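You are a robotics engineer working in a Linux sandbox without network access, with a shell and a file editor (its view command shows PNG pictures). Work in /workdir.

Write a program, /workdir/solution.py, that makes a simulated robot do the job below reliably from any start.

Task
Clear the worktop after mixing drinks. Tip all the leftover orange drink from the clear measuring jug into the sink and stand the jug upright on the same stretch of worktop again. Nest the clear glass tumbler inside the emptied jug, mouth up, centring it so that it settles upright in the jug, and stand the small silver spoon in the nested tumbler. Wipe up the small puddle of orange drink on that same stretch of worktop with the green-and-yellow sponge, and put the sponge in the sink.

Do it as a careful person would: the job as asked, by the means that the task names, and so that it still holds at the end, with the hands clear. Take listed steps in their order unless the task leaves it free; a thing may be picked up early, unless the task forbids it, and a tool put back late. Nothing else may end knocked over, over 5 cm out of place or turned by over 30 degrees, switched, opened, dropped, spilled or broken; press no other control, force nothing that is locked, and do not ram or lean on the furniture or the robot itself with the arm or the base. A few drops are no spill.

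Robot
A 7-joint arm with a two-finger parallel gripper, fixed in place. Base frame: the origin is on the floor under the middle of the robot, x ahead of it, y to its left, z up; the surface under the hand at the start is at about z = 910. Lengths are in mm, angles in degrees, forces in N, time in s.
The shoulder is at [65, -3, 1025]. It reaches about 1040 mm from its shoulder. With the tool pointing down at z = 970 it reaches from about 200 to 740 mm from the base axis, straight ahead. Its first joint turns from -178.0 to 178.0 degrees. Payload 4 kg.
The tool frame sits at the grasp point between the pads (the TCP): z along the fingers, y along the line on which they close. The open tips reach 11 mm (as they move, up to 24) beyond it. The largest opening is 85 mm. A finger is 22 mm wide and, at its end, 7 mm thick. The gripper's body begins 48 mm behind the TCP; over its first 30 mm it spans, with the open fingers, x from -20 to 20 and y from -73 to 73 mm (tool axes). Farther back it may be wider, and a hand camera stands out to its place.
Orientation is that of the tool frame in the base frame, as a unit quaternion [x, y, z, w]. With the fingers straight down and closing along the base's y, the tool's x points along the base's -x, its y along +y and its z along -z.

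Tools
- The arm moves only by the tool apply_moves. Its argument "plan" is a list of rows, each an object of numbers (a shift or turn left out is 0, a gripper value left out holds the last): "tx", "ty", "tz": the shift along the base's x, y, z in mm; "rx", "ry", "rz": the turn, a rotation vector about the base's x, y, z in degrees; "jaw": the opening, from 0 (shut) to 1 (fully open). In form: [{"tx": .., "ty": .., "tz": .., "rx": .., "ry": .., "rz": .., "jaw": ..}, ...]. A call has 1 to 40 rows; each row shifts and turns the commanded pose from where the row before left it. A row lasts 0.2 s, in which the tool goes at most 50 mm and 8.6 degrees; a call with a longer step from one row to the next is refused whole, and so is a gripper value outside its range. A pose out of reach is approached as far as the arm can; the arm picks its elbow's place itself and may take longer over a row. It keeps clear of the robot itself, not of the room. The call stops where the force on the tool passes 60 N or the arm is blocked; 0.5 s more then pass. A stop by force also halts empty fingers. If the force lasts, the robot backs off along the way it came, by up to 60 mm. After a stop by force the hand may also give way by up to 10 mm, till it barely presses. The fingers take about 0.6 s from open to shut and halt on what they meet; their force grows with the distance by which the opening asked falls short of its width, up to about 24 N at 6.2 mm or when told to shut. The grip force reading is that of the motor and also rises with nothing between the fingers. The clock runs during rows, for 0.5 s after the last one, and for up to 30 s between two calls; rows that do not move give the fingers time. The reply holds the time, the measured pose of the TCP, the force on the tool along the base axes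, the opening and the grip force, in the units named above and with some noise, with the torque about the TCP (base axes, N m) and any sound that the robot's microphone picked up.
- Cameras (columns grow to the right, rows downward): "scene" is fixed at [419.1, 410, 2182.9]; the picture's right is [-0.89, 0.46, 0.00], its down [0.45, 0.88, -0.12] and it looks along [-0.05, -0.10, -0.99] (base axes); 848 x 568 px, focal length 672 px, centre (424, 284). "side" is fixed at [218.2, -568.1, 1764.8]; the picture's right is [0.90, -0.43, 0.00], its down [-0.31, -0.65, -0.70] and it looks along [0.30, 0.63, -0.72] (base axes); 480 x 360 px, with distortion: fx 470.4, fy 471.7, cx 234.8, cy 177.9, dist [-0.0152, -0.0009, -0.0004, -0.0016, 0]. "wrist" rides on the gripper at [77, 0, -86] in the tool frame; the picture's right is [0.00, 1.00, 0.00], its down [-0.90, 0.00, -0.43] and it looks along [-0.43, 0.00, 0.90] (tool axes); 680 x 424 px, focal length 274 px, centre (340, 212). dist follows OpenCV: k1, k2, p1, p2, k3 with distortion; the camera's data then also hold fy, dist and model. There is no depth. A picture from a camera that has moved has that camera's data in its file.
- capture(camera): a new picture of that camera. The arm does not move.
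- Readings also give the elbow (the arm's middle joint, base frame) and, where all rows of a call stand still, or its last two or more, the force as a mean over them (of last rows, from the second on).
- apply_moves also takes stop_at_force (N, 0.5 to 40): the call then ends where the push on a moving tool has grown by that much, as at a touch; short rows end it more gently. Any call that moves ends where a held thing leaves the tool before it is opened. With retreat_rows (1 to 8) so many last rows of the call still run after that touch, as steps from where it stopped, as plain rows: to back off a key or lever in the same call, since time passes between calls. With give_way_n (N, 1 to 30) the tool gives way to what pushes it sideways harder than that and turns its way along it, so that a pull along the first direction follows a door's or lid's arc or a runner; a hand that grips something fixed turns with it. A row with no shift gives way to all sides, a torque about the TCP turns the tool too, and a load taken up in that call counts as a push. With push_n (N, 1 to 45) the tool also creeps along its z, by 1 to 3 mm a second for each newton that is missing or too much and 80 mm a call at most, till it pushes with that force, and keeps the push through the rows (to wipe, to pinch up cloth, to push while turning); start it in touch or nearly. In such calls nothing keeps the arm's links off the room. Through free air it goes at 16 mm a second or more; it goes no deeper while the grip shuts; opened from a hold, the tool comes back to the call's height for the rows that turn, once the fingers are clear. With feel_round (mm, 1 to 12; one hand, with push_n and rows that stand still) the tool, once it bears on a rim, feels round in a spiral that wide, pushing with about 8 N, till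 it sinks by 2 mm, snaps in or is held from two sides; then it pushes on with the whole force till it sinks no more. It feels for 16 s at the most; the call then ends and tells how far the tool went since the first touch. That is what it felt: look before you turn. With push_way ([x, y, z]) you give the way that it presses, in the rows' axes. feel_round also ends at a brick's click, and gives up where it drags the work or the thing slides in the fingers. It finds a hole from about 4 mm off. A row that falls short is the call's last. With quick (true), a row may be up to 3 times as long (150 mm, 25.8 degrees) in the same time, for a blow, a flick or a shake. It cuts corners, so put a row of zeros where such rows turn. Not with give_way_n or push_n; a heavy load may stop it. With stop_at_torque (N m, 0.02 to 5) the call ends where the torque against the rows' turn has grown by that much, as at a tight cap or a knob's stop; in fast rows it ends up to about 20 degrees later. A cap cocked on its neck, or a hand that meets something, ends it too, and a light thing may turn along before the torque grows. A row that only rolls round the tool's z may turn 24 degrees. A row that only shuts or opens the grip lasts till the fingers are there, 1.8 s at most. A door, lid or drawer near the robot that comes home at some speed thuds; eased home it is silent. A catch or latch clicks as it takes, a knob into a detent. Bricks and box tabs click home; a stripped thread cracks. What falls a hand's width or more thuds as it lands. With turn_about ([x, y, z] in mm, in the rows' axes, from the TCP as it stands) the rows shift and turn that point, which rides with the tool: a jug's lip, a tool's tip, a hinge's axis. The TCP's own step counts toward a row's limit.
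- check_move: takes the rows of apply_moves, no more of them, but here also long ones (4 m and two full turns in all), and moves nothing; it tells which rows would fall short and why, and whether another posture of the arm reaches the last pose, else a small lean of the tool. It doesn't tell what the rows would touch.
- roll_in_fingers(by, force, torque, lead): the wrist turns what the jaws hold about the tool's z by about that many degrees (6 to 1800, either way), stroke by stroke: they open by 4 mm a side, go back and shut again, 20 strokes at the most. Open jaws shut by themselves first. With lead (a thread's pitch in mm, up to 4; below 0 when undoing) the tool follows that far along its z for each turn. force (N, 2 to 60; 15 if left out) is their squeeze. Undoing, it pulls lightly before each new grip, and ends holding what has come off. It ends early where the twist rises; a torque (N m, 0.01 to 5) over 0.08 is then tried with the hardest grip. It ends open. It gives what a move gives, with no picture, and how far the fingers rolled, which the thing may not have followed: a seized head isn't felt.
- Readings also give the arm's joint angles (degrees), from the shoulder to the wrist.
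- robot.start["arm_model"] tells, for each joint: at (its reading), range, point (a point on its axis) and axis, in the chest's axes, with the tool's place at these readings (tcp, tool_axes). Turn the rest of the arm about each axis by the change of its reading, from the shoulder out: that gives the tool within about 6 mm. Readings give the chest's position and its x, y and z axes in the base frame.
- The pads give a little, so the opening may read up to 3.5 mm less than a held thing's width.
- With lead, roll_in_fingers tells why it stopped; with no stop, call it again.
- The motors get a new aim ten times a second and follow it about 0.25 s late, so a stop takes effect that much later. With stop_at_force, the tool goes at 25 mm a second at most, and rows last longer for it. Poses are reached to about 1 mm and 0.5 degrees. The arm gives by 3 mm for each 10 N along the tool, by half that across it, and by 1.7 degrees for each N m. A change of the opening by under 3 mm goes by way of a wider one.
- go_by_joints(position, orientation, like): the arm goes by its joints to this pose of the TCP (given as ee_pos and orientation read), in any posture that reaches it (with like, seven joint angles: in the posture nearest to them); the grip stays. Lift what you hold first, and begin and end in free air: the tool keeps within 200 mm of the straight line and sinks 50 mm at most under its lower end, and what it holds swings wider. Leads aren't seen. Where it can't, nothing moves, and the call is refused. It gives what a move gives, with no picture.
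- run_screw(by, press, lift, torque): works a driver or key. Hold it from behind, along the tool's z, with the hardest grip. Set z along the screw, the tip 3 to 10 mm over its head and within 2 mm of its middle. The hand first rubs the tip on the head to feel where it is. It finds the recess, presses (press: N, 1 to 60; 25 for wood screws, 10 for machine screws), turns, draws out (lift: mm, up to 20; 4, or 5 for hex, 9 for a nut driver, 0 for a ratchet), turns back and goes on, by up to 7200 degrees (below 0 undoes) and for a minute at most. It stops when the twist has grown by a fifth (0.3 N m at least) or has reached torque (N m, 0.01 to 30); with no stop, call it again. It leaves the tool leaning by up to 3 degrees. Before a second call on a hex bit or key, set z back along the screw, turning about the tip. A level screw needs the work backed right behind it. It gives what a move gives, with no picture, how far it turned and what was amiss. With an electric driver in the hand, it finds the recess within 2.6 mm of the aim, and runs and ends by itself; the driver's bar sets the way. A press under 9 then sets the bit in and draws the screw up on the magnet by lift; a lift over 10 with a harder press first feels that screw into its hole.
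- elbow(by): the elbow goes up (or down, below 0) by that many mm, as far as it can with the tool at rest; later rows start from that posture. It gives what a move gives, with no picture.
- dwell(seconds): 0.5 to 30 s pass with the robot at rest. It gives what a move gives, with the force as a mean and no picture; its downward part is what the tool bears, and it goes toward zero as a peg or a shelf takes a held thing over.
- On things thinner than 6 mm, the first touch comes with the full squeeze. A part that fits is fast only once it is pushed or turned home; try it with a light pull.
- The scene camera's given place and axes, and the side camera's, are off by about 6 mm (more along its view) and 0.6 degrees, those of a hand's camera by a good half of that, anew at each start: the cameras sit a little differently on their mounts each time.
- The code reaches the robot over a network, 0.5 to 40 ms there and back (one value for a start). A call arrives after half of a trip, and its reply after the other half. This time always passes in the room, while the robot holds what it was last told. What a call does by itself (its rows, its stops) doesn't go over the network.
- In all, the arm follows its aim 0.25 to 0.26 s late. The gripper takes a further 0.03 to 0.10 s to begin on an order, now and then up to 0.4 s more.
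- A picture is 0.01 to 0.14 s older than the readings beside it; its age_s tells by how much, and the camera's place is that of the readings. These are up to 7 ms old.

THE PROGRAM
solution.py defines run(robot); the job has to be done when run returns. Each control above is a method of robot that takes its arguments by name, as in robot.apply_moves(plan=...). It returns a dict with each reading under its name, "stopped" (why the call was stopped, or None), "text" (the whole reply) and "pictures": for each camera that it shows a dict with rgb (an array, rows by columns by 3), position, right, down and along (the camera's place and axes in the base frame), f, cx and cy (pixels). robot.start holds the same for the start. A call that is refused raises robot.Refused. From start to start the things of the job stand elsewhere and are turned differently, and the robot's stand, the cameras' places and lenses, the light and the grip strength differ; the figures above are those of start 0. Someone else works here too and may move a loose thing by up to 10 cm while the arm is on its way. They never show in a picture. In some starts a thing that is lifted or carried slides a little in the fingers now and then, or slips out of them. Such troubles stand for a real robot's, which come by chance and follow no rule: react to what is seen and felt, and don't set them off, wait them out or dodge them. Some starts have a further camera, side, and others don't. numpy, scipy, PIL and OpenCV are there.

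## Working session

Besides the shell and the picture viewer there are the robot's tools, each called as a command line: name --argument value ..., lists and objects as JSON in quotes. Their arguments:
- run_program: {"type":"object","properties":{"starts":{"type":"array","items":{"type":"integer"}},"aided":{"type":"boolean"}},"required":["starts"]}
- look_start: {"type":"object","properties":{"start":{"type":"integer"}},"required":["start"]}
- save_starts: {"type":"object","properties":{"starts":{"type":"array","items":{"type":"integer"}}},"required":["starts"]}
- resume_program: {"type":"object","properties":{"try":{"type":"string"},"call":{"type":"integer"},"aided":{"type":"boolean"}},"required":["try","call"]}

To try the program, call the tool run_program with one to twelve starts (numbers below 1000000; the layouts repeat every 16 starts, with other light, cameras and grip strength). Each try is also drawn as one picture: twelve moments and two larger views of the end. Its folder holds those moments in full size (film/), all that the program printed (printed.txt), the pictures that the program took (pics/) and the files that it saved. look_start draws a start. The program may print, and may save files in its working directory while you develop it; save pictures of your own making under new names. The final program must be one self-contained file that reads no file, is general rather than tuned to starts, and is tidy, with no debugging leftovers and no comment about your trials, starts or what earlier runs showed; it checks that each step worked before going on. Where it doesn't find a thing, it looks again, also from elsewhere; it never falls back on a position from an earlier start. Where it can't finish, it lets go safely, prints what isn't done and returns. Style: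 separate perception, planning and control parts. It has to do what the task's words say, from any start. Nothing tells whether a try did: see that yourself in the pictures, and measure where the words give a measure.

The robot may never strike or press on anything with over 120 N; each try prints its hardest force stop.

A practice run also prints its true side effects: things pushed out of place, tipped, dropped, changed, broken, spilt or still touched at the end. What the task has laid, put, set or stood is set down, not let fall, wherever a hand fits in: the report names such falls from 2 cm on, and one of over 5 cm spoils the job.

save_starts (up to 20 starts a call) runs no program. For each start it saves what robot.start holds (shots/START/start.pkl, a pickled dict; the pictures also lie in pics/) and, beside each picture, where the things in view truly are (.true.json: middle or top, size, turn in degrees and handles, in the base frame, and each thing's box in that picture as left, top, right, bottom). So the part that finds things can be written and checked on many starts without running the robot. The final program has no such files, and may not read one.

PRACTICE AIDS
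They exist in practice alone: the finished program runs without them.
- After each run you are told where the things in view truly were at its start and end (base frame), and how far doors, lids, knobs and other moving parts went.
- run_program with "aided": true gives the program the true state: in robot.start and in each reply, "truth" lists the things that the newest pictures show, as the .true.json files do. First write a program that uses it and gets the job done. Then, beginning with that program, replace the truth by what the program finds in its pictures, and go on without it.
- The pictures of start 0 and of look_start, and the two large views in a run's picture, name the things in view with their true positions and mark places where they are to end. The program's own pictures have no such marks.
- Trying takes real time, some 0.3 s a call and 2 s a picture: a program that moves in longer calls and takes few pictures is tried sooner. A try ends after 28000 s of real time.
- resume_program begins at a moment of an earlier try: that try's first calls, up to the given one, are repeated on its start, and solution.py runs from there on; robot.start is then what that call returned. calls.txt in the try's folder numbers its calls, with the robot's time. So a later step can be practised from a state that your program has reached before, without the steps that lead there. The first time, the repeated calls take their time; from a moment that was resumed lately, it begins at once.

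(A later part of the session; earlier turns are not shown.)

```bash
cd /workdir; ls -la . src dev dev/x runs; wc -l src/*; cat src/a_geometry.py src/b_shapes.py
```

```text
.:
total 52
drwxr-xr-x  9 agent agent  4096 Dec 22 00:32 .
drwxr-xr-x 22 root  root   4096 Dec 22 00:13 ..
drwxr-xr-x  3 agent agent  4096 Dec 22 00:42 dev
drwxr-xr-x  2 agent agent  4096 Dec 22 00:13 pics
drwxr-xr-x  5 agent agent  4096 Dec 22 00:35 runs
drwxr-xr-x 18 agent agent  4096 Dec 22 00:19 shots
-rw-r--r--  1 agent agent 15950 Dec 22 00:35 solution.py
drwxr-xr-x  2 agent agent  4096 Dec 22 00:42 src
drwxr-xr-x  3 agent agent  4096 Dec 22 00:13 start0
drwxr-xr-x  2 agent agent  4096 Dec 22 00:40 view

dev:
total 40
drwxr-xr-x 3 agent agent 4096 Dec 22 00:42 .
drwxr-xr-x 9 agent agent 4096 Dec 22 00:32 ..
-rw-r--r-- 1 agent agent  952 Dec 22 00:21 common.py
-rw-r--r-- 1 agent agent  489 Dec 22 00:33 kin_test.py
-rw-r--r-- 1 agent agent 1820 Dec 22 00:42 lib.py
-rw-r--r-- 1 agent agent  666 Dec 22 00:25 montage.py
-rw-r--r-- 1 agent agent 1134 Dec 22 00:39 t1.py
-rw-r--r-- 1 agent agent 1362 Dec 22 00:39 t2.py
-rw-r--r-- 1 agent agent 2327 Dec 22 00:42 tplan.py
drwxr-xr-x 2 agent agent 4096 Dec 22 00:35 x

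dev/x:
total 24
drwxr-xr-x 2 agent agent 4096 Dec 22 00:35 .
drwxr-xr-x 3 agent agent 4096 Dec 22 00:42 ..
-rw-r--r-- 1 agent agent 2815 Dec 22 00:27 base.py
-rw-r--r-- 1 agent agent 1395 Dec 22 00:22 e1.py
-rw-r--r-- 1 agent agent 1394 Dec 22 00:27 e2.py
-rw-r--r-- 1 agent agent 2261 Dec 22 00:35 e3.py

runs:
total 20
drwxr-xr-x 5 agent agent 4096 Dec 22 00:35 .
drwxr-xr-x 9 agent agent 4096 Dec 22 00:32 ..
drwxr-xr-x 4 agent agent 4096 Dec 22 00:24 002_start0
drwxr-xr-x 4 agent agent 4096 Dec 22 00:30 003_start0
drwxr-xr-x 4 agent agent 4096 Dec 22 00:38 004_start9

src:
total 64
drwxr-xr-x 2 agent agent  4096 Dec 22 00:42 .
drwxr-xr-x 9 agent agent  4096 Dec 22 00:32 ..
-rw-r--r-- 1 agent agent  3115 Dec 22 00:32 a_geometry.py
-rw-r--r-- 1 agent agent  1649 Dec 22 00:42 b_shapes.py
-rw-r--r-- 1 agent agent  8921 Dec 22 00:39 c1_views.py
-rw-r--r-- 1 agent agent 12134 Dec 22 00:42 d_planning.py
-rw-r--r-- 1 agent agent 19151 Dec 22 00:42 d_steps.py
-rw-r--r-- 1 agent agent  3340 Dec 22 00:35 e_control.py
   92 src/a_geometry.py
   42 src/b_shapes.py
  200 src/c1_views.py
  226 src/d_planning.py
  300 src/d_steps.py
   85 src/e_control.py
  945 total
"""Clear the worktop: empty the jug, nest the tumbler, stand the spoon in it, wipe the puddle.

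Parts: shapes and geometry, perception, planning, control, and the job itself.
Lengths are in mm, angles in degrees, forces in N.
"""
import itertools
from dataclasses import dataclass, field, replace

import cv2
import numpy as np
from scipy import ndimage, optimize
from scipy.spatial.transform import Rotation

# =============================================================================================
# Shapes and geometry
# =============================================================================================

UP = np.array([0.0, 0.0, 1.0])


def unit(v):
    return v / np.linalg.norm(v, axis=-1, keepdims=True)


def wrap(angle):
    return (np.asarray(angle) + 180.0) % 360.0 - 180.0


def heading(angle):
    """The level unit vector at this angle from the x axis."""
    a = np.radians(angle)
    return np.stack([np.cos(a), np.sin(a), np.zeros_like(a)], -1)


def bearing(v):
    return np.degrees(np.arctan2(v[..., 1], v[..., 0]))


def at_height(point, z):
    return np.array([point[0], point[1], z], float)


def turn(vector):
    """Rotation matrices for rotation vectors, of any leading shape."""
    vector = np.asarray(vector, float)
    flat = Rotation.from_rotvec(vector.reshape(-1, 3), degrees=True).as_matrix()
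    return flat.reshape(vector.shape[:-1] + (3, 3))


def turn_vector(matrix):
    matrix = np.asarray(matrix, float)
    flat = Rotation.from_matrix(matrix.reshape(-1, 3, 3)).as_rotvec(degrees=True)
    return flat.reshape(matrix.shape[:-2] + (3,))


def pose(position=(0, 0, 0), rotation=np.eye(3)):
    """4 x 4 transforms; leading shapes broadcast."""
    position, rotation = np.asarray(position, float), np.asarray(rotation, float)
    out = np.zeros(np.broadcast_shapes(position.shape[:-1], rotation.shape[:-2]) + (4, 4))
    out[..., :3, :3], out[..., :3, 3], out[..., 3, 3] = rotation, position, 1.0
    return out


def spin(x=0.0, y=0.0, z=0.0):
    """The transform that only turns, by this rotation vector."""
    return pose(rotation=turn(np.stack(np.broadcast_arrays(x, y, z), -1)))


def shift(x=0.0, y=0.0, z=0.0):
    return pose(np.stack(np.broadcast_arrays(x, y, z), -1))


def inverse(transform):
    return np.linalg.inv(transform)


def apply(transform, points):
    return np.asarray(points, float) @ np.swapaxes(transform[..., :3, :3], -1, -2) \
        + (transform[:3, 3] if transform.ndim == 2 else transform[..., None, :3, 3])


def hand_down(yaw, tilt=0.0):
    """The tool pointing down with its camera toward `yaw`, the fingers leaning that way by `tilt`."""
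    return spin(z=yaw) @ spin(y=-np.asarray(tilt, float)) @ spin(x=180.0)


def between(a, b, steps):
    """Poses on the straight way from a (left out) to b, along a new axis before the last two."""
    t = np.arange(1, steps + 1)[:, None] / steps
    a, b = a[..., None, :, :], b[..., None, :, :]
    swing = turn_vector(b[..., :3, :3] @ np.swapaxes(a[..., :3, :3], -1, -2))
    return pose(a[..., :3, 3] + t * (b[..., :3, 3] - a[..., :3, 3]), turn(t * swing) @ a[..., :3, :3])


# The kitchen frame has its origin over the middle of the sink's bowl, at worktop height. Its x
# runs along the worktop, away from the sink, and its y toward the back wall.
WORKTOP_Z = 910.0
FRONT_EDGE, BACK_WALL, FAR_END, SIDE_WALL = -311.0, 304.0, 1000.0, 1068.0
SINK_PLATE = (-268.0, 268.0, -223.0, 286.0)
SINK_HALF, SINK_DEPTH = np.array([218.0, 173.0]), 170.0
TAP = [(0, 235, 35, 0, 470), (65, 235, 50, 0, 190)] + [(0, y, 28, 215, 470) for y in (45, 90, 135, 180)]

JUG_HEIGHT, JUG_RIM, JUG_FOOT, JUG_FLOOR = 145.0, 59.5, 50.0, 7.0
JUG_SPOUT, JUG_HANDLE = 72.5, 100.5              # from the axis; the spout is the jug's +x
JUG_FLARE = np.degrees(np.arctan2(JUG_RIM - JUG_FOOT, JUG_HEIGHT))
TUMBLER_HEIGHT, TUMBLER_RIM, TUMBLER_FOOT, TUMBLER_FLOOR = 92.0, 39.5, 34.0, 15.0
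SPOON_LENGTH = 189.0                             # the bowl is the spoon's +x
SPONGE_SIZE = np.array([90.0, 61.0, 31.0])

CAMERA_ON_TOOL = np.array([77.0, 0.0, -86.0])
CAMERA_PITCH = 25.4
FULLY_OPEN = 85.0


def fingertip(opening):
    """How far the fingertips reach beyond the TCP: the fingers swing on links as they close."""
    return np.sqrt(57.5 ** 2 - (opening / 2 - 5.5) ** 2) - 33.0


@dataclass
class Things:
    """Where the things are. Each pose has its origin under the thing's middle and its z up."""
    kitchen: np.ndarray
    jug: np.ndarray = None
    tumbler: np.ndarray = None
    spoon: np.ndarray = None
    sponge: np.ndarray = None
    puddle: np.ndarray = None
    puddle_radius: float = 0.0
    bystanders: list = field(default_factory=list)       # x, y, radius, height

    @property
    def level(self):
        return self.kitchen[2, 3]
```

```bash
cd /workdir; cat src/d_planning.py
```

```text
# =============================================================================================
# Planning
# =============================================================================================

class Kinematics:
    """The arm's joints, from the model that the robot gives. Leading shapes broadcast."""

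    def __init__(self, start):
        model = start["arm_model"]
        chest = pose(start["chest position"], np.array(start["chest axes"]).T)
        self.axes = unit(np.array(model["axis"]) @ chest[:3, :3].T)
        self.points = apply(chest, model["point"])
        self.given = np.array(model["at"])
        self.low, self.high = np.array(model["range"]).T
        self.tool = pose(apply(chest, model["tcp"]), Rotation.from_quat(start["orientation"]).as_matrix())
        _, points, tool = self.frames(np.zeros(7))
        self.shoulder = at_height(points[0], points[1, 2])
        self.upper, self.fore, self.hand = np.diff([*points[[1, 3, 5], 2], tool[2, 3]])

    def frames(self, q):
        """The joints' axes, a point on each, and the tool's pose."""
        turns = turn((q - self.given)[..., None] * self.axes)
        links = pose(self.points - np.einsum("...ij,...j->...i", turns, self.points), turns)
        chain, axes, points = np.eye(4), [], []
        for j in range(7):
            chain = chain @ links[..., j, :, :]
            axes.append(chain[..., :3, :3] @ self.axes[j])
            points.append(chain[..., :3, :3] @ self.points[j] + chain[..., :3, 3])
        return np.stack(axes, -2), np.stack(points, -2), chain @ self.tool

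    def track(self, q, goal, rounds=2):
        """The posture that the arm slides into from q when its tool is led to a nearby pose."""
        for _ in range(rounds):
            axes, points, tool = self.frames(q)
            error = np.concatenate([(goal[..., :3, 3] - tool[..., :3, 3]) / 300.0, np.radians(
                turn_vector(goal[..., :3, :3] @ np.swapaxes(tool[..., :3, :3], -1, -2)))], -1)
            jacobian = np.concatenate([np.cross(axes, tool[..., None, :3, 3] - points) / 300.0, axes], -1)
            normal = np.swapaxes(jacobian, -1, -2) @ jacobian + 1e-3 * np.eye(6)
            q = q + np.degrees((jacobian @ np.linalg.solve(normal, error[..., None]))[..., 0])
        return q

    def elbow_up(self, goal):
        """The posture for a pose with the elbow straight up, and how far the pose is within reach."""
        wrist = goal[..., :3, 3] - self.hand * goal[..., :3, 2] - self.shoulder
        span = np.linalg.norm(wrist, axis=-1)
        bend = np.arccos(np.clip((span ** 2 - self.upper ** 2 - self.fore ** 2) / (2 * self.upper * self.fore),
                                 -0.99, 0.99))
        lean = np.arccos(wrist[..., 2] / span) \
            - np.arctan2(self.fore * np.sin(bend), self.upper + self.fore * np.cos(bend))
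        forearm = spin(z=bearing(wrist)) @ spin(y=np.degrees(lean + bend))
        r = (inverse(forearm) @ goal @ spin(z=180.0))[..., :3, :3]
        q = np.stack([np.radians(bearing(wrist)), lean, 0 * lean, bend, -np.arctan2(r[..., 1, 2], r[..., 0, 2]),
                      np.arccos(np.clip(r[..., 2, 2], -1, 1)), -np.arctan2(r[..., 2, 1], -r[..., 2, 0])], -1)
        q = np.degrees(q)
        flipped = np.abs(q[..., 4]) > 135.0
        q[..., 4:] = np.where(flipped[..., None], wrap(q[..., 4:] * [1, -1, 1] + [180, 0, 180]), q[..., 4:])
        return q, self.upper + self.fore - span

    def ease(self, q):
        """1 or more where every joint is well off its ends and the arm off its singular postures."""
        to_ends = np.minimum(q - self.low, self.high - q)
        room = (to_ends - [5, 5, 5, 6, 6, 1, 6]) / [15, 15, 15, 16, 20, 6, 20]
        return np.minimum(room.min(-1), 0.25 + np.abs(q[..., 5]) / 20.0)


def hand_balls(opening):
    """Balls (x, y, z, radius) in the tool frame that cover the hand: its pads, and the rest."""
    tip, half = fingertip(opening), opening / 2
    pads = [(x, s * (half + 3.5), tip - back, 5.5) for x in (-6, 6) for s in (-1, 1) for back in (5, 24)]
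    rest = [ball for s in (-1, 1) for ball in (
        (0, s * (half + 18), tip - 52, 15), (0, s * 58, -75, 16), (0, s * 20, -70, 22), (62, s * 25, -152, 26))]
    rest += [(75, 0, -92, 20), (-46, 0, -105, 24), (0, 0, -105, 40), (0, 0, -150, 44), (0, 0, -200, 46),
             (0, 0, -255, 46), (0, 0, -309, 58)]
    return np.array(pads, float), np.array(rest, float)


# Each loose thing as upright posts along its x: x, radius, height.
POSTS = {"jug": [(0, 61, 145), (55, 18, 145), (-82, 20, 130)],
         "tumbler": [(0, 40, 92)],
         "spoon": [(-80, 15, 8), (-50, 15, 12), (-20, 15, 15), (10, 15, 18), (45, 20, 18), (74, 21, 16)],
         "sponge": [(-20, 37, 32), (20, 37, 32)]}

# Each of them as balls, for when it is carried: x, y, z, radius.
BALLS = {"jug": [(0, 0, 50, 55), (0, 0, 95, 58), (55, 0, 130, 16), (-85, 0, 115, 17), (-90, 0, 70, 14)]
                + [(*(38 * heading(a)[:2]), 11, 12) for a in range(0, 360, 45)]
                + [(*(48 * heading(a)[:2]), 134, 12) for a in range(45, 360, 45)],
         "tumbler": [(0, 0, 55, 40)] + [(*(24 * heading(a)[:2]), 10, 11) for a in range(0, 360, 60)],
         "spoon": [(-88, 0, 3, 7), (-30, 0, 10, 7), (10, 0, 14, 7), (50, 0, 10, 18), (77, 0, 10, 18)],
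         "sponge": [(x, y, 15, 16) for x in (-30, 0, 30) for y in (-15, 15)]}


class Room:
    """What must not be hit, in the kitchen frame: the walls, the worktop with the sink's bowl,
    and upright posts (x, y, radius, bottom, top) for the tap and the loose things."""

    def __init__(self, things, without=()):
        self.to_kitchen = inverse(things.kitchen)
        loose = [(*apply(self.to_kitchen, at_height(post, 0))[:2], post[2], 0, post[3])
                 for post in things.bystanders]
        for name, posts in POSTS.items():
            place = getattr(things, name)
            if place is not None and name not in without:
                loose += [(*apply(self.to_kitchen @ place, [x, 0, 0])[:2], radius, 0, top) for x, radius, top in posts]
        self.posts = np.array(TAP + loose, np.float32)

    def gap(self, centres, radii, worktop=True):
        """The least free distance of some balls, which are along the last axis but one."""
        x, y, z = np.moveaxis(apply(self.to_kitchen, centres).astype(np.float32), -1, 0).copy()
        free = np.minimum(BACK_WALL - y, SIDE_WALL - x)
        if worktop:
            inset = np.minimum(SINK_HALF[0] - np.abs(x), SINK_HALF[1] - np.abs(y))
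            aside = np.maximum(np.maximum(inset, FRONT_EDGE - y), 0.0)
            over = z - np.where(x < SINK_PLATE[1], 6.0, 0.0)
            free = np.minimum(free, np.where(over > 0, np.hypot(over, aside),
                                             np.where(aside > 0, np.minimum(aside, z + SINK_DEPTH), over)))
        for px, py, radius, bottom, top in self.posts:
            out, above = np.sqrt((x - px) ** 2 + (y - py) ** 2) - radius, np.maximum(z - top, bottom - z)
            free = np.minimum(free, np.sqrt(np.maximum(out, 0) ** 2 + np.maximum(above, 0) ** 2)
                              + np.minimum(np.maximum(out, above), 0))
        return (free - radii).min(-1)


class NoPlan(Exception):
    """No candidate is within reach and clear of the room."""


@dataclass
class Plan:
    path: np.ndarray            # poses of the tool
    joints: np.ndarray          # the posture at each
    badness: float
    index: int                  # which candidate it is


def combinations(*options):
    """One flat array for each option, running through all their combinations."""
    return [grid.ravel() for grid in np.meshgrid(*options, indexing="ij")]


def chain(*parts):
    """Joins single poses (candidates x 4 x 4) and runs of poses into one path for each candidate."""
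    parts = [part if part.ndim == 4 else np.reshape(part, (-1, 1, 4, 4)) for part in parts]
    count = max(len(part) for part in parts)
    return np.concatenate([np.broadcast_to(part, (count,) + part.shape[1:]) for part in parts], 1)


def carry(start, position, swing, steps):
    """Poses from `start` straight to a position, turning about the vertical by `swing`, however far."""
    t = np.arange(1, steps + 1) / steps
    origin = start[..., None, :3, 3]
    return pose(origin + t[:, None] * (position[..., None, :] - origin),
                spin(z=t * np.asarray(swing)[..., None])[..., :3, :3] @ start[..., None, :3, :3])


def shortfall(value):
    """Zero along a path whose values all reach 1, and growing as they fall under it."""
    short = np.maximum(1.0 - value, 0.0) ** 2
    return short.max(-1) + 0.5 * short.mean(-1)


class Judge:
    """Rates candidate paths by following them with the arm's model through the room."""

    def __init__(self, kinematics, room, opening, load=None, load_on_worktop=True):
        self.kinematics, self.room, self.opening = kinematics, room, opening
        self.load, self.load_on_worktop = load, load_on_worktop

    def body(self, q):
        """Balls over the hand, but for its pads, and over the arm; and the tool's poses."""
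        _, points, tool = self.kinematics.frames(q)
        rest = hand_balls(self.opening)[1]
        t = np.array([0.25, 0.5, 0.75, 1.0])[:, None]
        forearm = points[..., 5:6, :] + t * (points[..., 3:4, :] - points[..., 5:6, :])
        centres = np.concatenate([apply(tool, rest[:, :3]), forearm], -2)
        return centres, np.concatenate([rest[:, 3], [50, 50, 52, 62]]), tool

    def gaps(self, q, grasp):
        """The free distances of the robot and of its load, which it holds at `grasp`."""
        centres, radii, tool = self.body(q)
        pads = hand_balls(self.opening)[0]
        robot = np.minimum(self.room.gap(centres, radii),
                           self.room.gap(apply(tool, pads[:, :3]), pads[:, 3], worktop=False) + 8.0)
        if self.load is None:
            return robot, np.full_like(robot, 99.0)
        balls = np.array(BALLS[self.load], float)
        held = apply(tool @ inverse(grasp)[:, None], balls[:, :3])
        return robot, self.room.gap(held, balls[:, 3], worktop=not self.load_on_worktop)

    def rate(self, q, ease, grasp):
        robot, load = self.gaps(q, grasp)
        badness = shortfall(ease) + shortfall(robot / 25.0) + 0.7 * shortfall(load / 25.0)
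        return np.where((ease.min(-1) > 0) & (robot.min(-1) > 2.0) & (load.min(-1) > -8.0), badness, np.inf)

    def best(self, paths, cost=0.0, start=None, grasp=np.eye(4), count=1):
        """The best few paths. The arm begins each in the posture `start`, or else elbow up."""
        kinematics = self.kinematics
        cost, grasp = np.broadcast_to(cost, len(paths)), np.broadcast_to(grasp, (len(paths), 4, 4))
        q, reach = kinematics.elbow_up(paths)
        ease = np.where(reach > 1.0, kinematics.ease(q), -1.0)
        rough = cost + shortfall(ease) + (np.abs(np.diff(q, axis=1)) > 90.0).any((1, 2))
        if start is not None:
            start = np.broadcast_to(start, (len(paths), 7))
            ease = np.minimum(ease + 0.3, 1.0)
        keep = np.argsort(rough)[:600]
        keep = keep[ease[keep].min(-1) > 0]
        if len(keep):
            rough = cost[keep] + self.rate(q[keep], np.maximum(ease[keep], 1e-3), grasp[keep]) \
                + 0.5 * (rough - cost)[keep]
            keep = keep[np.argsort(rough)[:min(np.isfinite(rough).sum(), 60 + 2 * count)]]
        if not len(keep):
            raise NoPlan("nothing within reach")
        now = q[keep, 0] if start is None else start[keep]
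        postures = []
        for goal in np.moveaxis(paths[keep], 1, 0):
            now = kinematics.track(now, goal, 4)
            postures.append(now)
        q = np.stack(postures, 1)
        missed = np.abs(kinematics.frames(q)[2] - paths[keep]).max((-1, -2)) > 1.0
        badness = cost[keep] + self.rate(q, np.where(missed, -1.0, kinematics.ease(q)), grasp[keep])
        plans = [Plan(paths[keep[k]], q[k], float(badness[k]), int(keep[k]))
                 for k in np.argsort(badness)[:count] if np.isfinite(badness[k])]
        if not plans:
            raise NoPlan("no clear way")
        return plans
```

```bash
cd /workdir; cat src/d_steps.py
```

```text
JUG_OPENING, SPOON_OPENING = 34.0, 30.0
TUMBLER_BITE = 14.0                 # how far the fingertips reach down the tumbler when it is nested
SPOON_HOLD = np.array([-57.0, 0.0, 0.0])
SPOON_TIP = np.array([SPOON_LENGTH / 2, 0.0, 11.0])
SPONGE_SQUEEZE = 46.0
POUR_ANGLE = 118.0
STANDOFF = 60.0                     # the hand stops this far from a thing for a last look


class Planner:
    """Chooses views, grasps and paths. A grasp is the tool's pose in the held thing's frame."""

    def __init__(self, start):
        self.kinematics = Kinematics(start)

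    def judge(self, things, opening, load=None, without=(), **options):
        return Judge(self.kinematics, Room(things, (load, *without)), opening, load, **options)

    def outward(self, point):
        return bearing(np.asarray(point) - self.kinematics.shoulder)

    def reach(self, point):
        return np.linalg.norm((np.asarray(point) - self.kinematics.shoulder)[..., :2], axis=-1)

    # ---- Looking and travelling

    def view(self, things, target, distance, roll=0.0, lean=0.0):
        """A pose from which the hand camera sees the target. It leans outward by about `lean`,
        and the picture's top is about `roll` from outward."""
        leans, rolls, more = combinations(np.arange(-20, 51, 5.0), np.arange(-90, 91, 15.0), [0.0, 50.0, 100.0])
        tools = pose(target) @ spin(z=self.outward(target)) @ spin(y=-leans) @ shift(z=distance + more) \
            @ hand_down(rolls, CAMERA_PITCH - 6.0) @ pose(-CAMERA_ON_TOOL)
        cost = np.abs(leans - lean) / 60.0 + np.abs(rolls - roll) / 300.0 + more / 150.0
        return self.judge(things, FULLY_OPEN).best(chain(tools), cost)[0]

    def route(self, things, start, goal, opening, load=None, grasp=np.eye(4)):
        """Postures that lead from one posture to another by the joints, clear of the room."""
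        kinematics, judge = self.kinematics, self.judge(things, opening, load, load_on_worktop=False)
        ends = kinematics.frames(np.stack([start, goal]))[2]
        up, back = combinations([0.0, 70.0, 140.0, 210.0], [0.0, 80.0, 160.0, 240.0])
        offsets = up[:, None] * UP - back[:, None] * heading(self.outward(ends[:, :3, 3]))[:, None]
        raised = np.broadcast_to(np.stack([start, goal])[:, None], (2, len(up), 7))
        for part in (0.33, 0.67, 1.0):
            raised = kinematics.track(raised, pose(part * offsets) @ ends[:, None], 3)
        first, second = combinations(np.arange(len(up)), np.arange(len(up)))
        stops = np.stack(np.broadcast_arrays(start, raised[0, first], raised[1, second], goal), 1)
        legs = [a[:, None] + np.linspace(0, 1, n)[:, None] * (b - a)[:, None]
                for a, b, n in zip(np.moveaxis(stops, 1, 0), np.moveaxis(stops, 1, 0)[1:], (4, 14, 4))]
        q = np.concatenate(legs, 1)
        robot, held = judge.gaps(q, np.broadcast_to(grasp, (len(q), 4, 4)))
        gap = np.minimum(robot, held)
        wanted = np.clip(min(gap[0, 0], gap[0, -1]) - 3.0, 5.0, 35.0)
        detour = (up + back)[first] + (up + back)[second] + 60.0 * (first > 0) + 60.0 * (second > 0)
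        badness = detour + 60.0 * np.maximum(wanted - gap.min(-1), 0.0)
        usable = (gap.min(-1) > min(gap[0, 0] - 1.0, 3.0)) \
            & (np.minimum(stops - kinematics.low, kinematics.high - stops)[:, 1:3].min((1, 2)) > 0.5)
        if not usable.any():
            raise NoPlan("no clear route")
        k = np.argmin(np.where(usable, badness, np.inf))
        return [q for q, used in zip(stops[k, 1:], (first[k] > 0, second[k] > 0, True)) if used]

    def picks(self, things, name, grasps, cost, opening, lift, count):
        """Rates grasps by the way in from above and a lift. A path is: standoff, grasp, lifted."""
        tools = getattr(things, name) @ grasps
        inward = -heading(self.outward(tools[:, :3, 3]))
        back = unit(UP - tools[:, :3, 2]) * STANDOFF
        paths = chain(pose(back) @ tools, tools, pose(lift * (UP + 0.3 * inward)) @ tools)
        return self.judge(things, opening, without=[name]).best(paths, cost, count=count)

    # ---- The jug

    def jug_grasps(self):
        """Pinches of the rim, clear of the spout and the handle, leaning along the rim."""
        around, side, tilt = combinations([s * a for a in range(60, 151, 15) for s in (-1, 1)], [-90, 90],
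                                          [0.0, 15.0, 30.0, 40.0])
        grasps = spin(z=around) @ shift(JUG_RIM - 2.5, 0, JUG_HEIGHT - 14.0) @ spin(y=JUG_FLARE) \
            @ hand_down(side, tilt) @ shift(z=-8.0)
        return grasps, 0.25 * (tilt / 40.0) ** 2 + 0.2 * ((np.abs(around) - 130.0) / 70.0) ** 2

    def pours(self, things, jugs, grasps, postures, cost):
        """From jugs held upright: over the sink, then tipped about the spout. Returns the best plan,
        the number of its poses before the tipping begins, and which of the jugs it starts from."""
        k, swing, x, y, height = combinations(np.arange(len(jugs)), np.arange(-240, 241, 15.0),
                                              [0.0, 90.0], [-55.0], [60.0, 110.0, 170.0])
        lip = apply(things.kitchen, np.stack([x, y, height], -1))
        yaw, to_lip = bearing(jugs[k, :3, 0]) + swing, np.array([JUG_SPOUT, 0.0, JUG_HEIGHT])
        lip = lip - 25.0 * heading(yaw)
        high = lip * [1, 1, 0] + (jugs[k, 2, 3] + JUG_HEIGHT)[:, None] * UP
        angles = np.linspace(0.0, POUR_ANGLE, 9)[1:]
        lips = high[:, None] + np.minimum(angles / 70.0, 1.0)[:, None] * (lip - high)[:, None]
        tipping = pose(lips) @ spin(z=yaw)[:, None] @ spin(y=angles) @ pose(-to_lip)
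        travel = carry(jugs[k], high - JUG_SPOUT * heading(yaw) - JUG_HEIGHT * UP, swing, 10)
        judge = self.judge(things, 4.0, "jug", load_on_worktop=False)
        plan = judge.best(chain(travel, tipping) @ grasps[k][:, None],
                          cost[k] + np.abs(swing) / 900.0 + height / 400.0, postures[k], grasps[k])[0]
        return plan, travel.shape[1], k[plan.index]

    def empty_jug(self, things):
        """The pick (standoff, grasp, the lift) that allows the best pour, and its grasp."""
        grasps, cost = self.jug_grasps()
        k, rise, draw = combinations(np.arange(len(grasps)), [45.0, 125.0], [0.0, 50.0, 100.0, 160.0])
        tools = things.jug @ grasps[k]
        lifted = pose(rise[:, None] * UP - draw[:, None] * heading(self.outward(things.jug[:3, 3]))) @ tools
        clear = shift(z=20.0) @ tools
        paths = chain(pose(unit(UP - tools[:, :3, 2]) * 0.75 * STANDOFF) @ tools, tools, clear, between(clear, lifted, 3))
        picks = self.judge(things, JUG_OPENING, "jug").best(paths, cost[k] + draw / 800.0 + rise / 1500.0,
                                                            grasp=grasps[k], count=150)
        distinct = {}
        for pick in picks:
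            distinct.setdefault((k[pick.index], rise[pick.index]), pick)
        picks = list(distinct.values())[:36]
        held = grasps[[k[pick.index] for pick in picks]]
        _, _, best = self.pours(things, np.array([pick.path[-1] for pick in picks]) @ inverse(held), held,
                                np.array([pick.joints[-1] for pick in picks]),
                                np.array([pick.badness for pick in picks]))
        return picks[best], held[best]

    def pour(self, things, tool, posture, grasp):
        """The way over the sink, and the tipping."""
        plan, split, _ = self.pours(things, (tool @ inverse(grasp))[None], grasp[None], posture[None], np.zeros(1))
        return plan.path[:split], plan.path[split:]

    def spots(self, things, margin):
        x, y = combinations(np.arange(SINK_PLATE[1] + margin, FAR_END - margin, 20.0),
                            np.arange(FRONT_EDGE + margin, BACK_WALL - margin, 20.0))
        return apply(things.kitchen, np.stack([x, y, 0 * x], -1))

    def needed_space(self, things):
        """Balls around what the hand will sweep when it works at the other things."""
        balls = [np.append(at_height(things.puddle[:3, 3], things.level + 100.0), things.puddle_radius + 70.0)[None]]
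        bare = replace(things, jug=None)
        for name, opening in (("tumbler", FULLY_OPEN), ("spoon", SPOON_OPENING), ("sponge", FULLY_OPEN)):
            try:
                grasps, cost = getattr(self, name + "_grasps")()
                pick = self.picks(bare, name, grasps, cost, opening, 40.0, 1)[0]
                centres, radii, _ = self.judge(bare, opening).body(pick.joints[1])
                balls.append(np.column_stack([centres, radii]))
            except NoPlan:
                balls.append(np.append(getattr(things, name)[:3, 3] + 100.0 * UP, 100.0)[None])
        return np.concatenate(balls)

    def set_down(self, things, name, tool, posture, grasp, spots, yaws, cost, rises):
        """The way of a held thing to the best of some spots; the path's last pose stands it there."""
        held = tool @ inverse(grasp)
        k, way, rise = combinations(np.arange(len(spots)), [-360.0, 0.0, 360.0], rises)
        swing = wrap(yaws[k] - bearing(held[:3, 0])) + way
        keep = np.abs(swing) < 270.0
        k, swing, rise = k[keep], swing[keep], rise[keep]
        start = pose((held[:3, 3] * [1, 1, 0]) + (things.level + rise)[:, None] * UP) @ spin(z=bearing(held[:3, 0]))
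        travel = carry(start, spots[k] + rise[:, None] * UP, swing, 8)
        paths = chain(start, travel, shift(z=15.0 - rise) @ travel[:, -1], shift(z=-rise) @ travel[:, -1]) @ grasp
        return self.judge(things, 4.0 if name == "jug" else FULLY_OPEN, name).best(
            paths, cost[k] + np.abs(swing) / 900.0 + rise / 1500.0, posture, grasp)[0]

    def stand_jug(self, things, tool, posture, grasp):
        """To where the hand can nest the tumbler from straight above and the jug is in no one's way."""
        spots = self.spots(things, 85.0)
        spots = spots[self.reach(spots) < 640.0]
        k, across = combinations(np.arange(len(spots)), [-120.0, -90.0, -60.0, 60.0, 90.0, 120.0])
        spots, yaws = spots[k], self.outward(spots[k]) + across
        posts, space = np.array(POSTS["jug"], float), self.needed_space(things)
        centres = apply(pose(spots) @ spin(z=yaws), posts[:, :1] * [1, 0, 0])
        out = np.linalg.norm(centres[:, :, None, :2] - space[:, :2], axis=-1) - posts[:, 1:2]
        above = np.maximum(space[:, 2] - things.level - posts[:, 2:], 0.0)
        free = (np.hypot(np.maximum(out, 0.0), above) - space[:, 3]).min((1, 2))
        beside = Room(things, ["jug"]).gap(centres + 5.0 * UP, posts[:, 1], worktop=False)
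        cost = np.maximum(1 - free / 35.0, 0) ** 2 + np.maximum(1 - beside / 45.0, 0) ** 2 \
            + (np.maximum(self.reach(spots) - 500.0, 0) / 90.0) ** 2 + ((np.abs(across) - 90.0) / 120.0) ** 2
        keep = np.argsort(cost)[:250]
        return self.set_down(things, "jug", tool, posture, grasp, spots[keep], yaws[keep], cost[keep], [45.0, 125.0])

    # ---- The tumbler

    @staticmethod
    def tumbler_grasps(tilts=(0.0, 10.0, 20.0, 30.0, 37.0, 45.0), bite=TUMBLER_BITE):
        """Across the rim, from above or leaning."""
        yaw, tilt = combinations(np.arange(0, 360, 10.0), tilts)
        return shift(z=TUMBLER_HEIGHT) @ hand_down(yaw, tilt) @ shift(z=bite - fingertip(2 * TUMBLER_RIM)), tilt / 60.0

    def nests(self, things, tools, grasps, postures, cost):
        """From tumblers held upright: up, over the jug, and down into it, a finger on the spout's side."""
        k, side, way, draw, lean = combinations(np.arange(len(tools)), [-90.0, 90.0], [-360.0, 0.0, 360.0],
                                                [0.0, 70.0, 140.0], [0.0, 10.0])
        swing = wrap(bearing(things.jug[:3, 0]) + side - bearing(tools[k, :3, 0])) + way
        keep = np.abs(swing) < 200.0
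        k, swing, draw, lean = k[keep], swing[keep], draw[keep], lean[keep]
        held, height = tools[k] @ inverse(grasps[k]), things.level + JUG_HEIGHT + 22.0
        raised = pose(-draw[:, None] * heading(self.outward(held[:, :3, 3])) + (height - held[:, 2, 3])[:, None] * UP) @ held
        travel = carry(raised, at_height(things.jug[:3, 3], height), swing, 6)
        down = between(travel[:, -1], shift(z=things.level + JUG_FLOOR + 35.0 - height) @ travel[:, -1], 4)
        rims = chain(between(held, raised, 3), travel, down) @ shift(z=TUMBLER_HEIGHT)
        share = np.array([0.33, 0.67] + [1.0] * 7 + [0.7, 0.35, 0.0, 0.0])
        rims[..., :3, :3] = turn((lean[:, None] * share)[..., None] * heading(self.outward(rims[..., :3, 3]) - 90.0)) \
            @ rims[..., :3, :3]
        paths = rims @ shift(z=-TUMBLER_HEIGHT) @ grasps[k][:, None]
        cost = cost[k] + np.abs(swing) / 600.0 + draw / 800.0 + lean / 25.0
        # The descent into the jug is by design close; the way there must keep clear of it.
        outside = self.judge(things, FULLY_OPEN, "tumbler").best(paths[:, :9], cost, postures[k], grasps[k], count=40)
        chosen = [plan.index for plan in outside]
        plan = self.judge(things, FULLY_OPEN, without=["jug", "tumbler"]).best(
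            paths[chosen], [plan.badness for plan in outside], postures[k][chosen])[0]
        return plan.path[:9], plan.path[9:], k[chosen[plan.index]]

    def nest_tumbler(self, things):
        """The pick that allows the best nesting, and its grasp."""
        grasps, cost = self.tumbler_grasps(tilts=(0.0, 10.0))
        picks = self.picks(things, "tumbler", grasps, cost, FULLY_OPEN, 20.0, 16)
        held = grasps[[pick.index for pick in picks]]
        _, _, best = self.nests(things, np.array([pick.path[-1] for pick in picks]), held,
                                np.array([pick.joints[-1] for pick in picks]), np.array([pick.badness for pick in picks]))
        return picks[best], held[best]

    def nest(self, things, tool, posture, grasp):
        """The way over the jug, and the way down into it."""
        return self.nests(things, tool[None], grasp[None], posture[None], np.zeros(1))[:2]

    def fetch_tumbler(self, things):
        """A leaning pick for a tumbler that stands too far off, and its grasp."""
        grasps, cost = self.tumbler_grasps(bite=22.0)
        pick = self.picks(things, "tumbler", grasps, cost, FULLY_OPEN, 30.0, 1)[0]
        return pick, grasps[pick.index]

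    def bring_near(self, things, name, tool, posture, grasp):
        """To a free spot where the hand can take the thing from straight above."""
        spots = self.spots(things, 70.0)
        free = Room(things, [name]).gap(spots[:, None] + 5.0 * UP, 0.0, worktop=False)
        wet = np.linalg.norm(spots - things.puddle[:3, 3], axis=-1) - things.puddle_radius
        cost = np.maximum(1 - (free - 50.0) / 60.0, 0) ** 2 + np.maximum(1 - (wet - 40.0) / 30.0, 0) ** 2 \
            + (np.maximum(self.reach(spots) - 530.0, 0) / 90.0) ** 2
        k, swing = combinations(np.argsort(cost)[:40], np.arange(-90, 91, 15.0))
        yaws = bearing((tool @ inverse(grasp))[:3, 0]) + swing
        return self.set_down(things, name, tool, posture, grasp, spots[k], yaws, cost[k], [45.0, 100.0, 170.0])

    # ---- The spoon

    @staticmethod
    def spoon_grasps():
        """Across the handle near its end, the lowest corner of the fingertips on the worktop."""
        side, tilt, roll, skew = combinations([0.0, 180.0], [-10.0, 0.0, 10.0, 20.0, 30.0],
                                              [0.0, -7.0, 7.0, -14.0, 14.0, -20.0, 20.0], [0.0, -10.0, 10.0])
        lean = spin(x=roll) @ spin(z=skew) @ spin(y=-tilt) @ hand_down(side)
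        low = 11.0 * np.abs(np.sin(np.radians(tilt))) + 10.0 * np.abs(np.sin(np.radians(roll)))
        grasps = pose(SPOON_HOLD) @ shift(z=low) @ lean @ shift(z=-fingertip(SPOON_OPENING))
        return grasps, 0.3 * ((tilt - 7.0) / 20.0) ** 2 + 0.6 * (roll / 14.0) ** 2 + np.abs(skew) / 30.0

    def stands(self, things, grasps, cost):
        """Spoons, bowl down and leaning a little, from over the jug to the nested tumbler's floor."""
        k, yaw, lean = combinations(np.arange(len(grasps)), np.arange(0, 360, 15.0), [6.0, 14.0])
        floor = at_height(things.tumbler[:3, 3], things.level + JUG_FLOOR + TUMBLER_FLOOR)
        standing = pose(floor) @ spin(z=yaw) @ shift(x=0.5 * lean) @ spin(y=90.0 - lean) @ pose(-SPOON_TIP) @ grasps[k]
        above = shift(z=JUG_HEIGHT + 10.0) @ standing
        paths = chain(above, between(above, standing, 3))
        plan = self.judge(things, SPOON_OPENING, without=["spoon"]).best(paths, cost[k] + (14.0 - lean) / 40.0)[0]
        return plan, k[plan.index]

    def stand_spoon(self, things):
        """The pick that allows the spoon to be stood best, and its grasp."""
        grasps, cost = self.spoon_grasps()
        picks = self.picks(things, "spoon", grasps, cost, SPOON_OPENING, 70.0, 12)
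        held = grasps[[pick.index for pick in picks]]
        _, best = self.stands(things, held, np.array([pick.badness for pick in picks]))
        return picks[best], held[best]

    # ---- The sponge

    @staticmethod
    def sponge_grasps():
        """Across its width, with a good part of it left under the fingertips."""
        side, tilt, roll, skew = combinations([0.0, 180.0], [0.0, 10.0, 20.0, 30.0, 40.0, 48.0],
                                              [0.0, -8.0, 8.0], [0.0, -10.0, 10.0, -18.0, 18.0])
        low = 11.0 * np.sin(np.radians(tilt)) + 30.0 * np.abs(np.sin(np.radians(roll)))
        grasps = shift(z=8.0 + low) @ spin(x=roll) @ hand_down(side + skew, tilt) @ shift(z=-fingertip(SPONGE_SQUEEZE))
        return grasps, (tilt / 50.0) ** 2 + np.abs(roll) / 16.0 + (skew / 20.0) ** 2

    def wipes(self, things, grasps, cost):
        """A path is: over the puddle, on it, the two ends of a stroke across it, over it again."""
        k, yaw = combinations(np.arange(len(grasps)), np.arange(0, 360, 15.0))
        middle, half = pose(things.puddle[:3, 3]) @ spin(z=yaw), things.puddle_radius + 15.0
        paths = chain(shift(z=90.0) @ middle, middle, middle @ shift(y=half), middle @ shift(y=-half),
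                      shift(z=90.0) @ middle) @ grasps[k][:, None]
        plan = self.judge(things, SPONGE_SQUEEZE, "sponge").best(paths, cost[k], grasp=grasps[k])[0]
        return plan, k[plan.index]

    def into_sink(self, things, grasp):
        """From over the sink down to its floor, beside the drain."""
        x, y, yaw = combinations([-110.0, -60.0, 0.0, 60.0, 110.0], [-70.0, -35.0, 0.0, 35.0], np.arange(0, 360, 15.0))
        lying = things.kitchen @ shift(x, y, -SINK_DEPTH) @ spin(z=yaw) @ grasp
        above = shift(z=SINK_DEPTH + 70.0) @ lying
        cost = np.maximum(1 - np.hypot(x, y) / 100.0, 0) ** 2 + np.hypot(x - 80.0, y + 35.0) / 1500.0
        return self.judge(things, FULLY_OPEN, "sponge").best(chain(above, between(above, lying, 5)), cost, grasp=grasp)[0]

    def take_sponge(self, things):
        """The pick that allows the best wipe, and its grasp."""
        grasps, cost = self.sponge_grasps()
        picks = self.picks(things, "sponge", grasps, cost, FULLY_OPEN, 60.0, 10)
        held = grasps[[pick.index for pick in picks]]
        _, best = self.wipes(things, held, np.array([pick.badness for pick in picks]))
        return picks[best], held[best]
```

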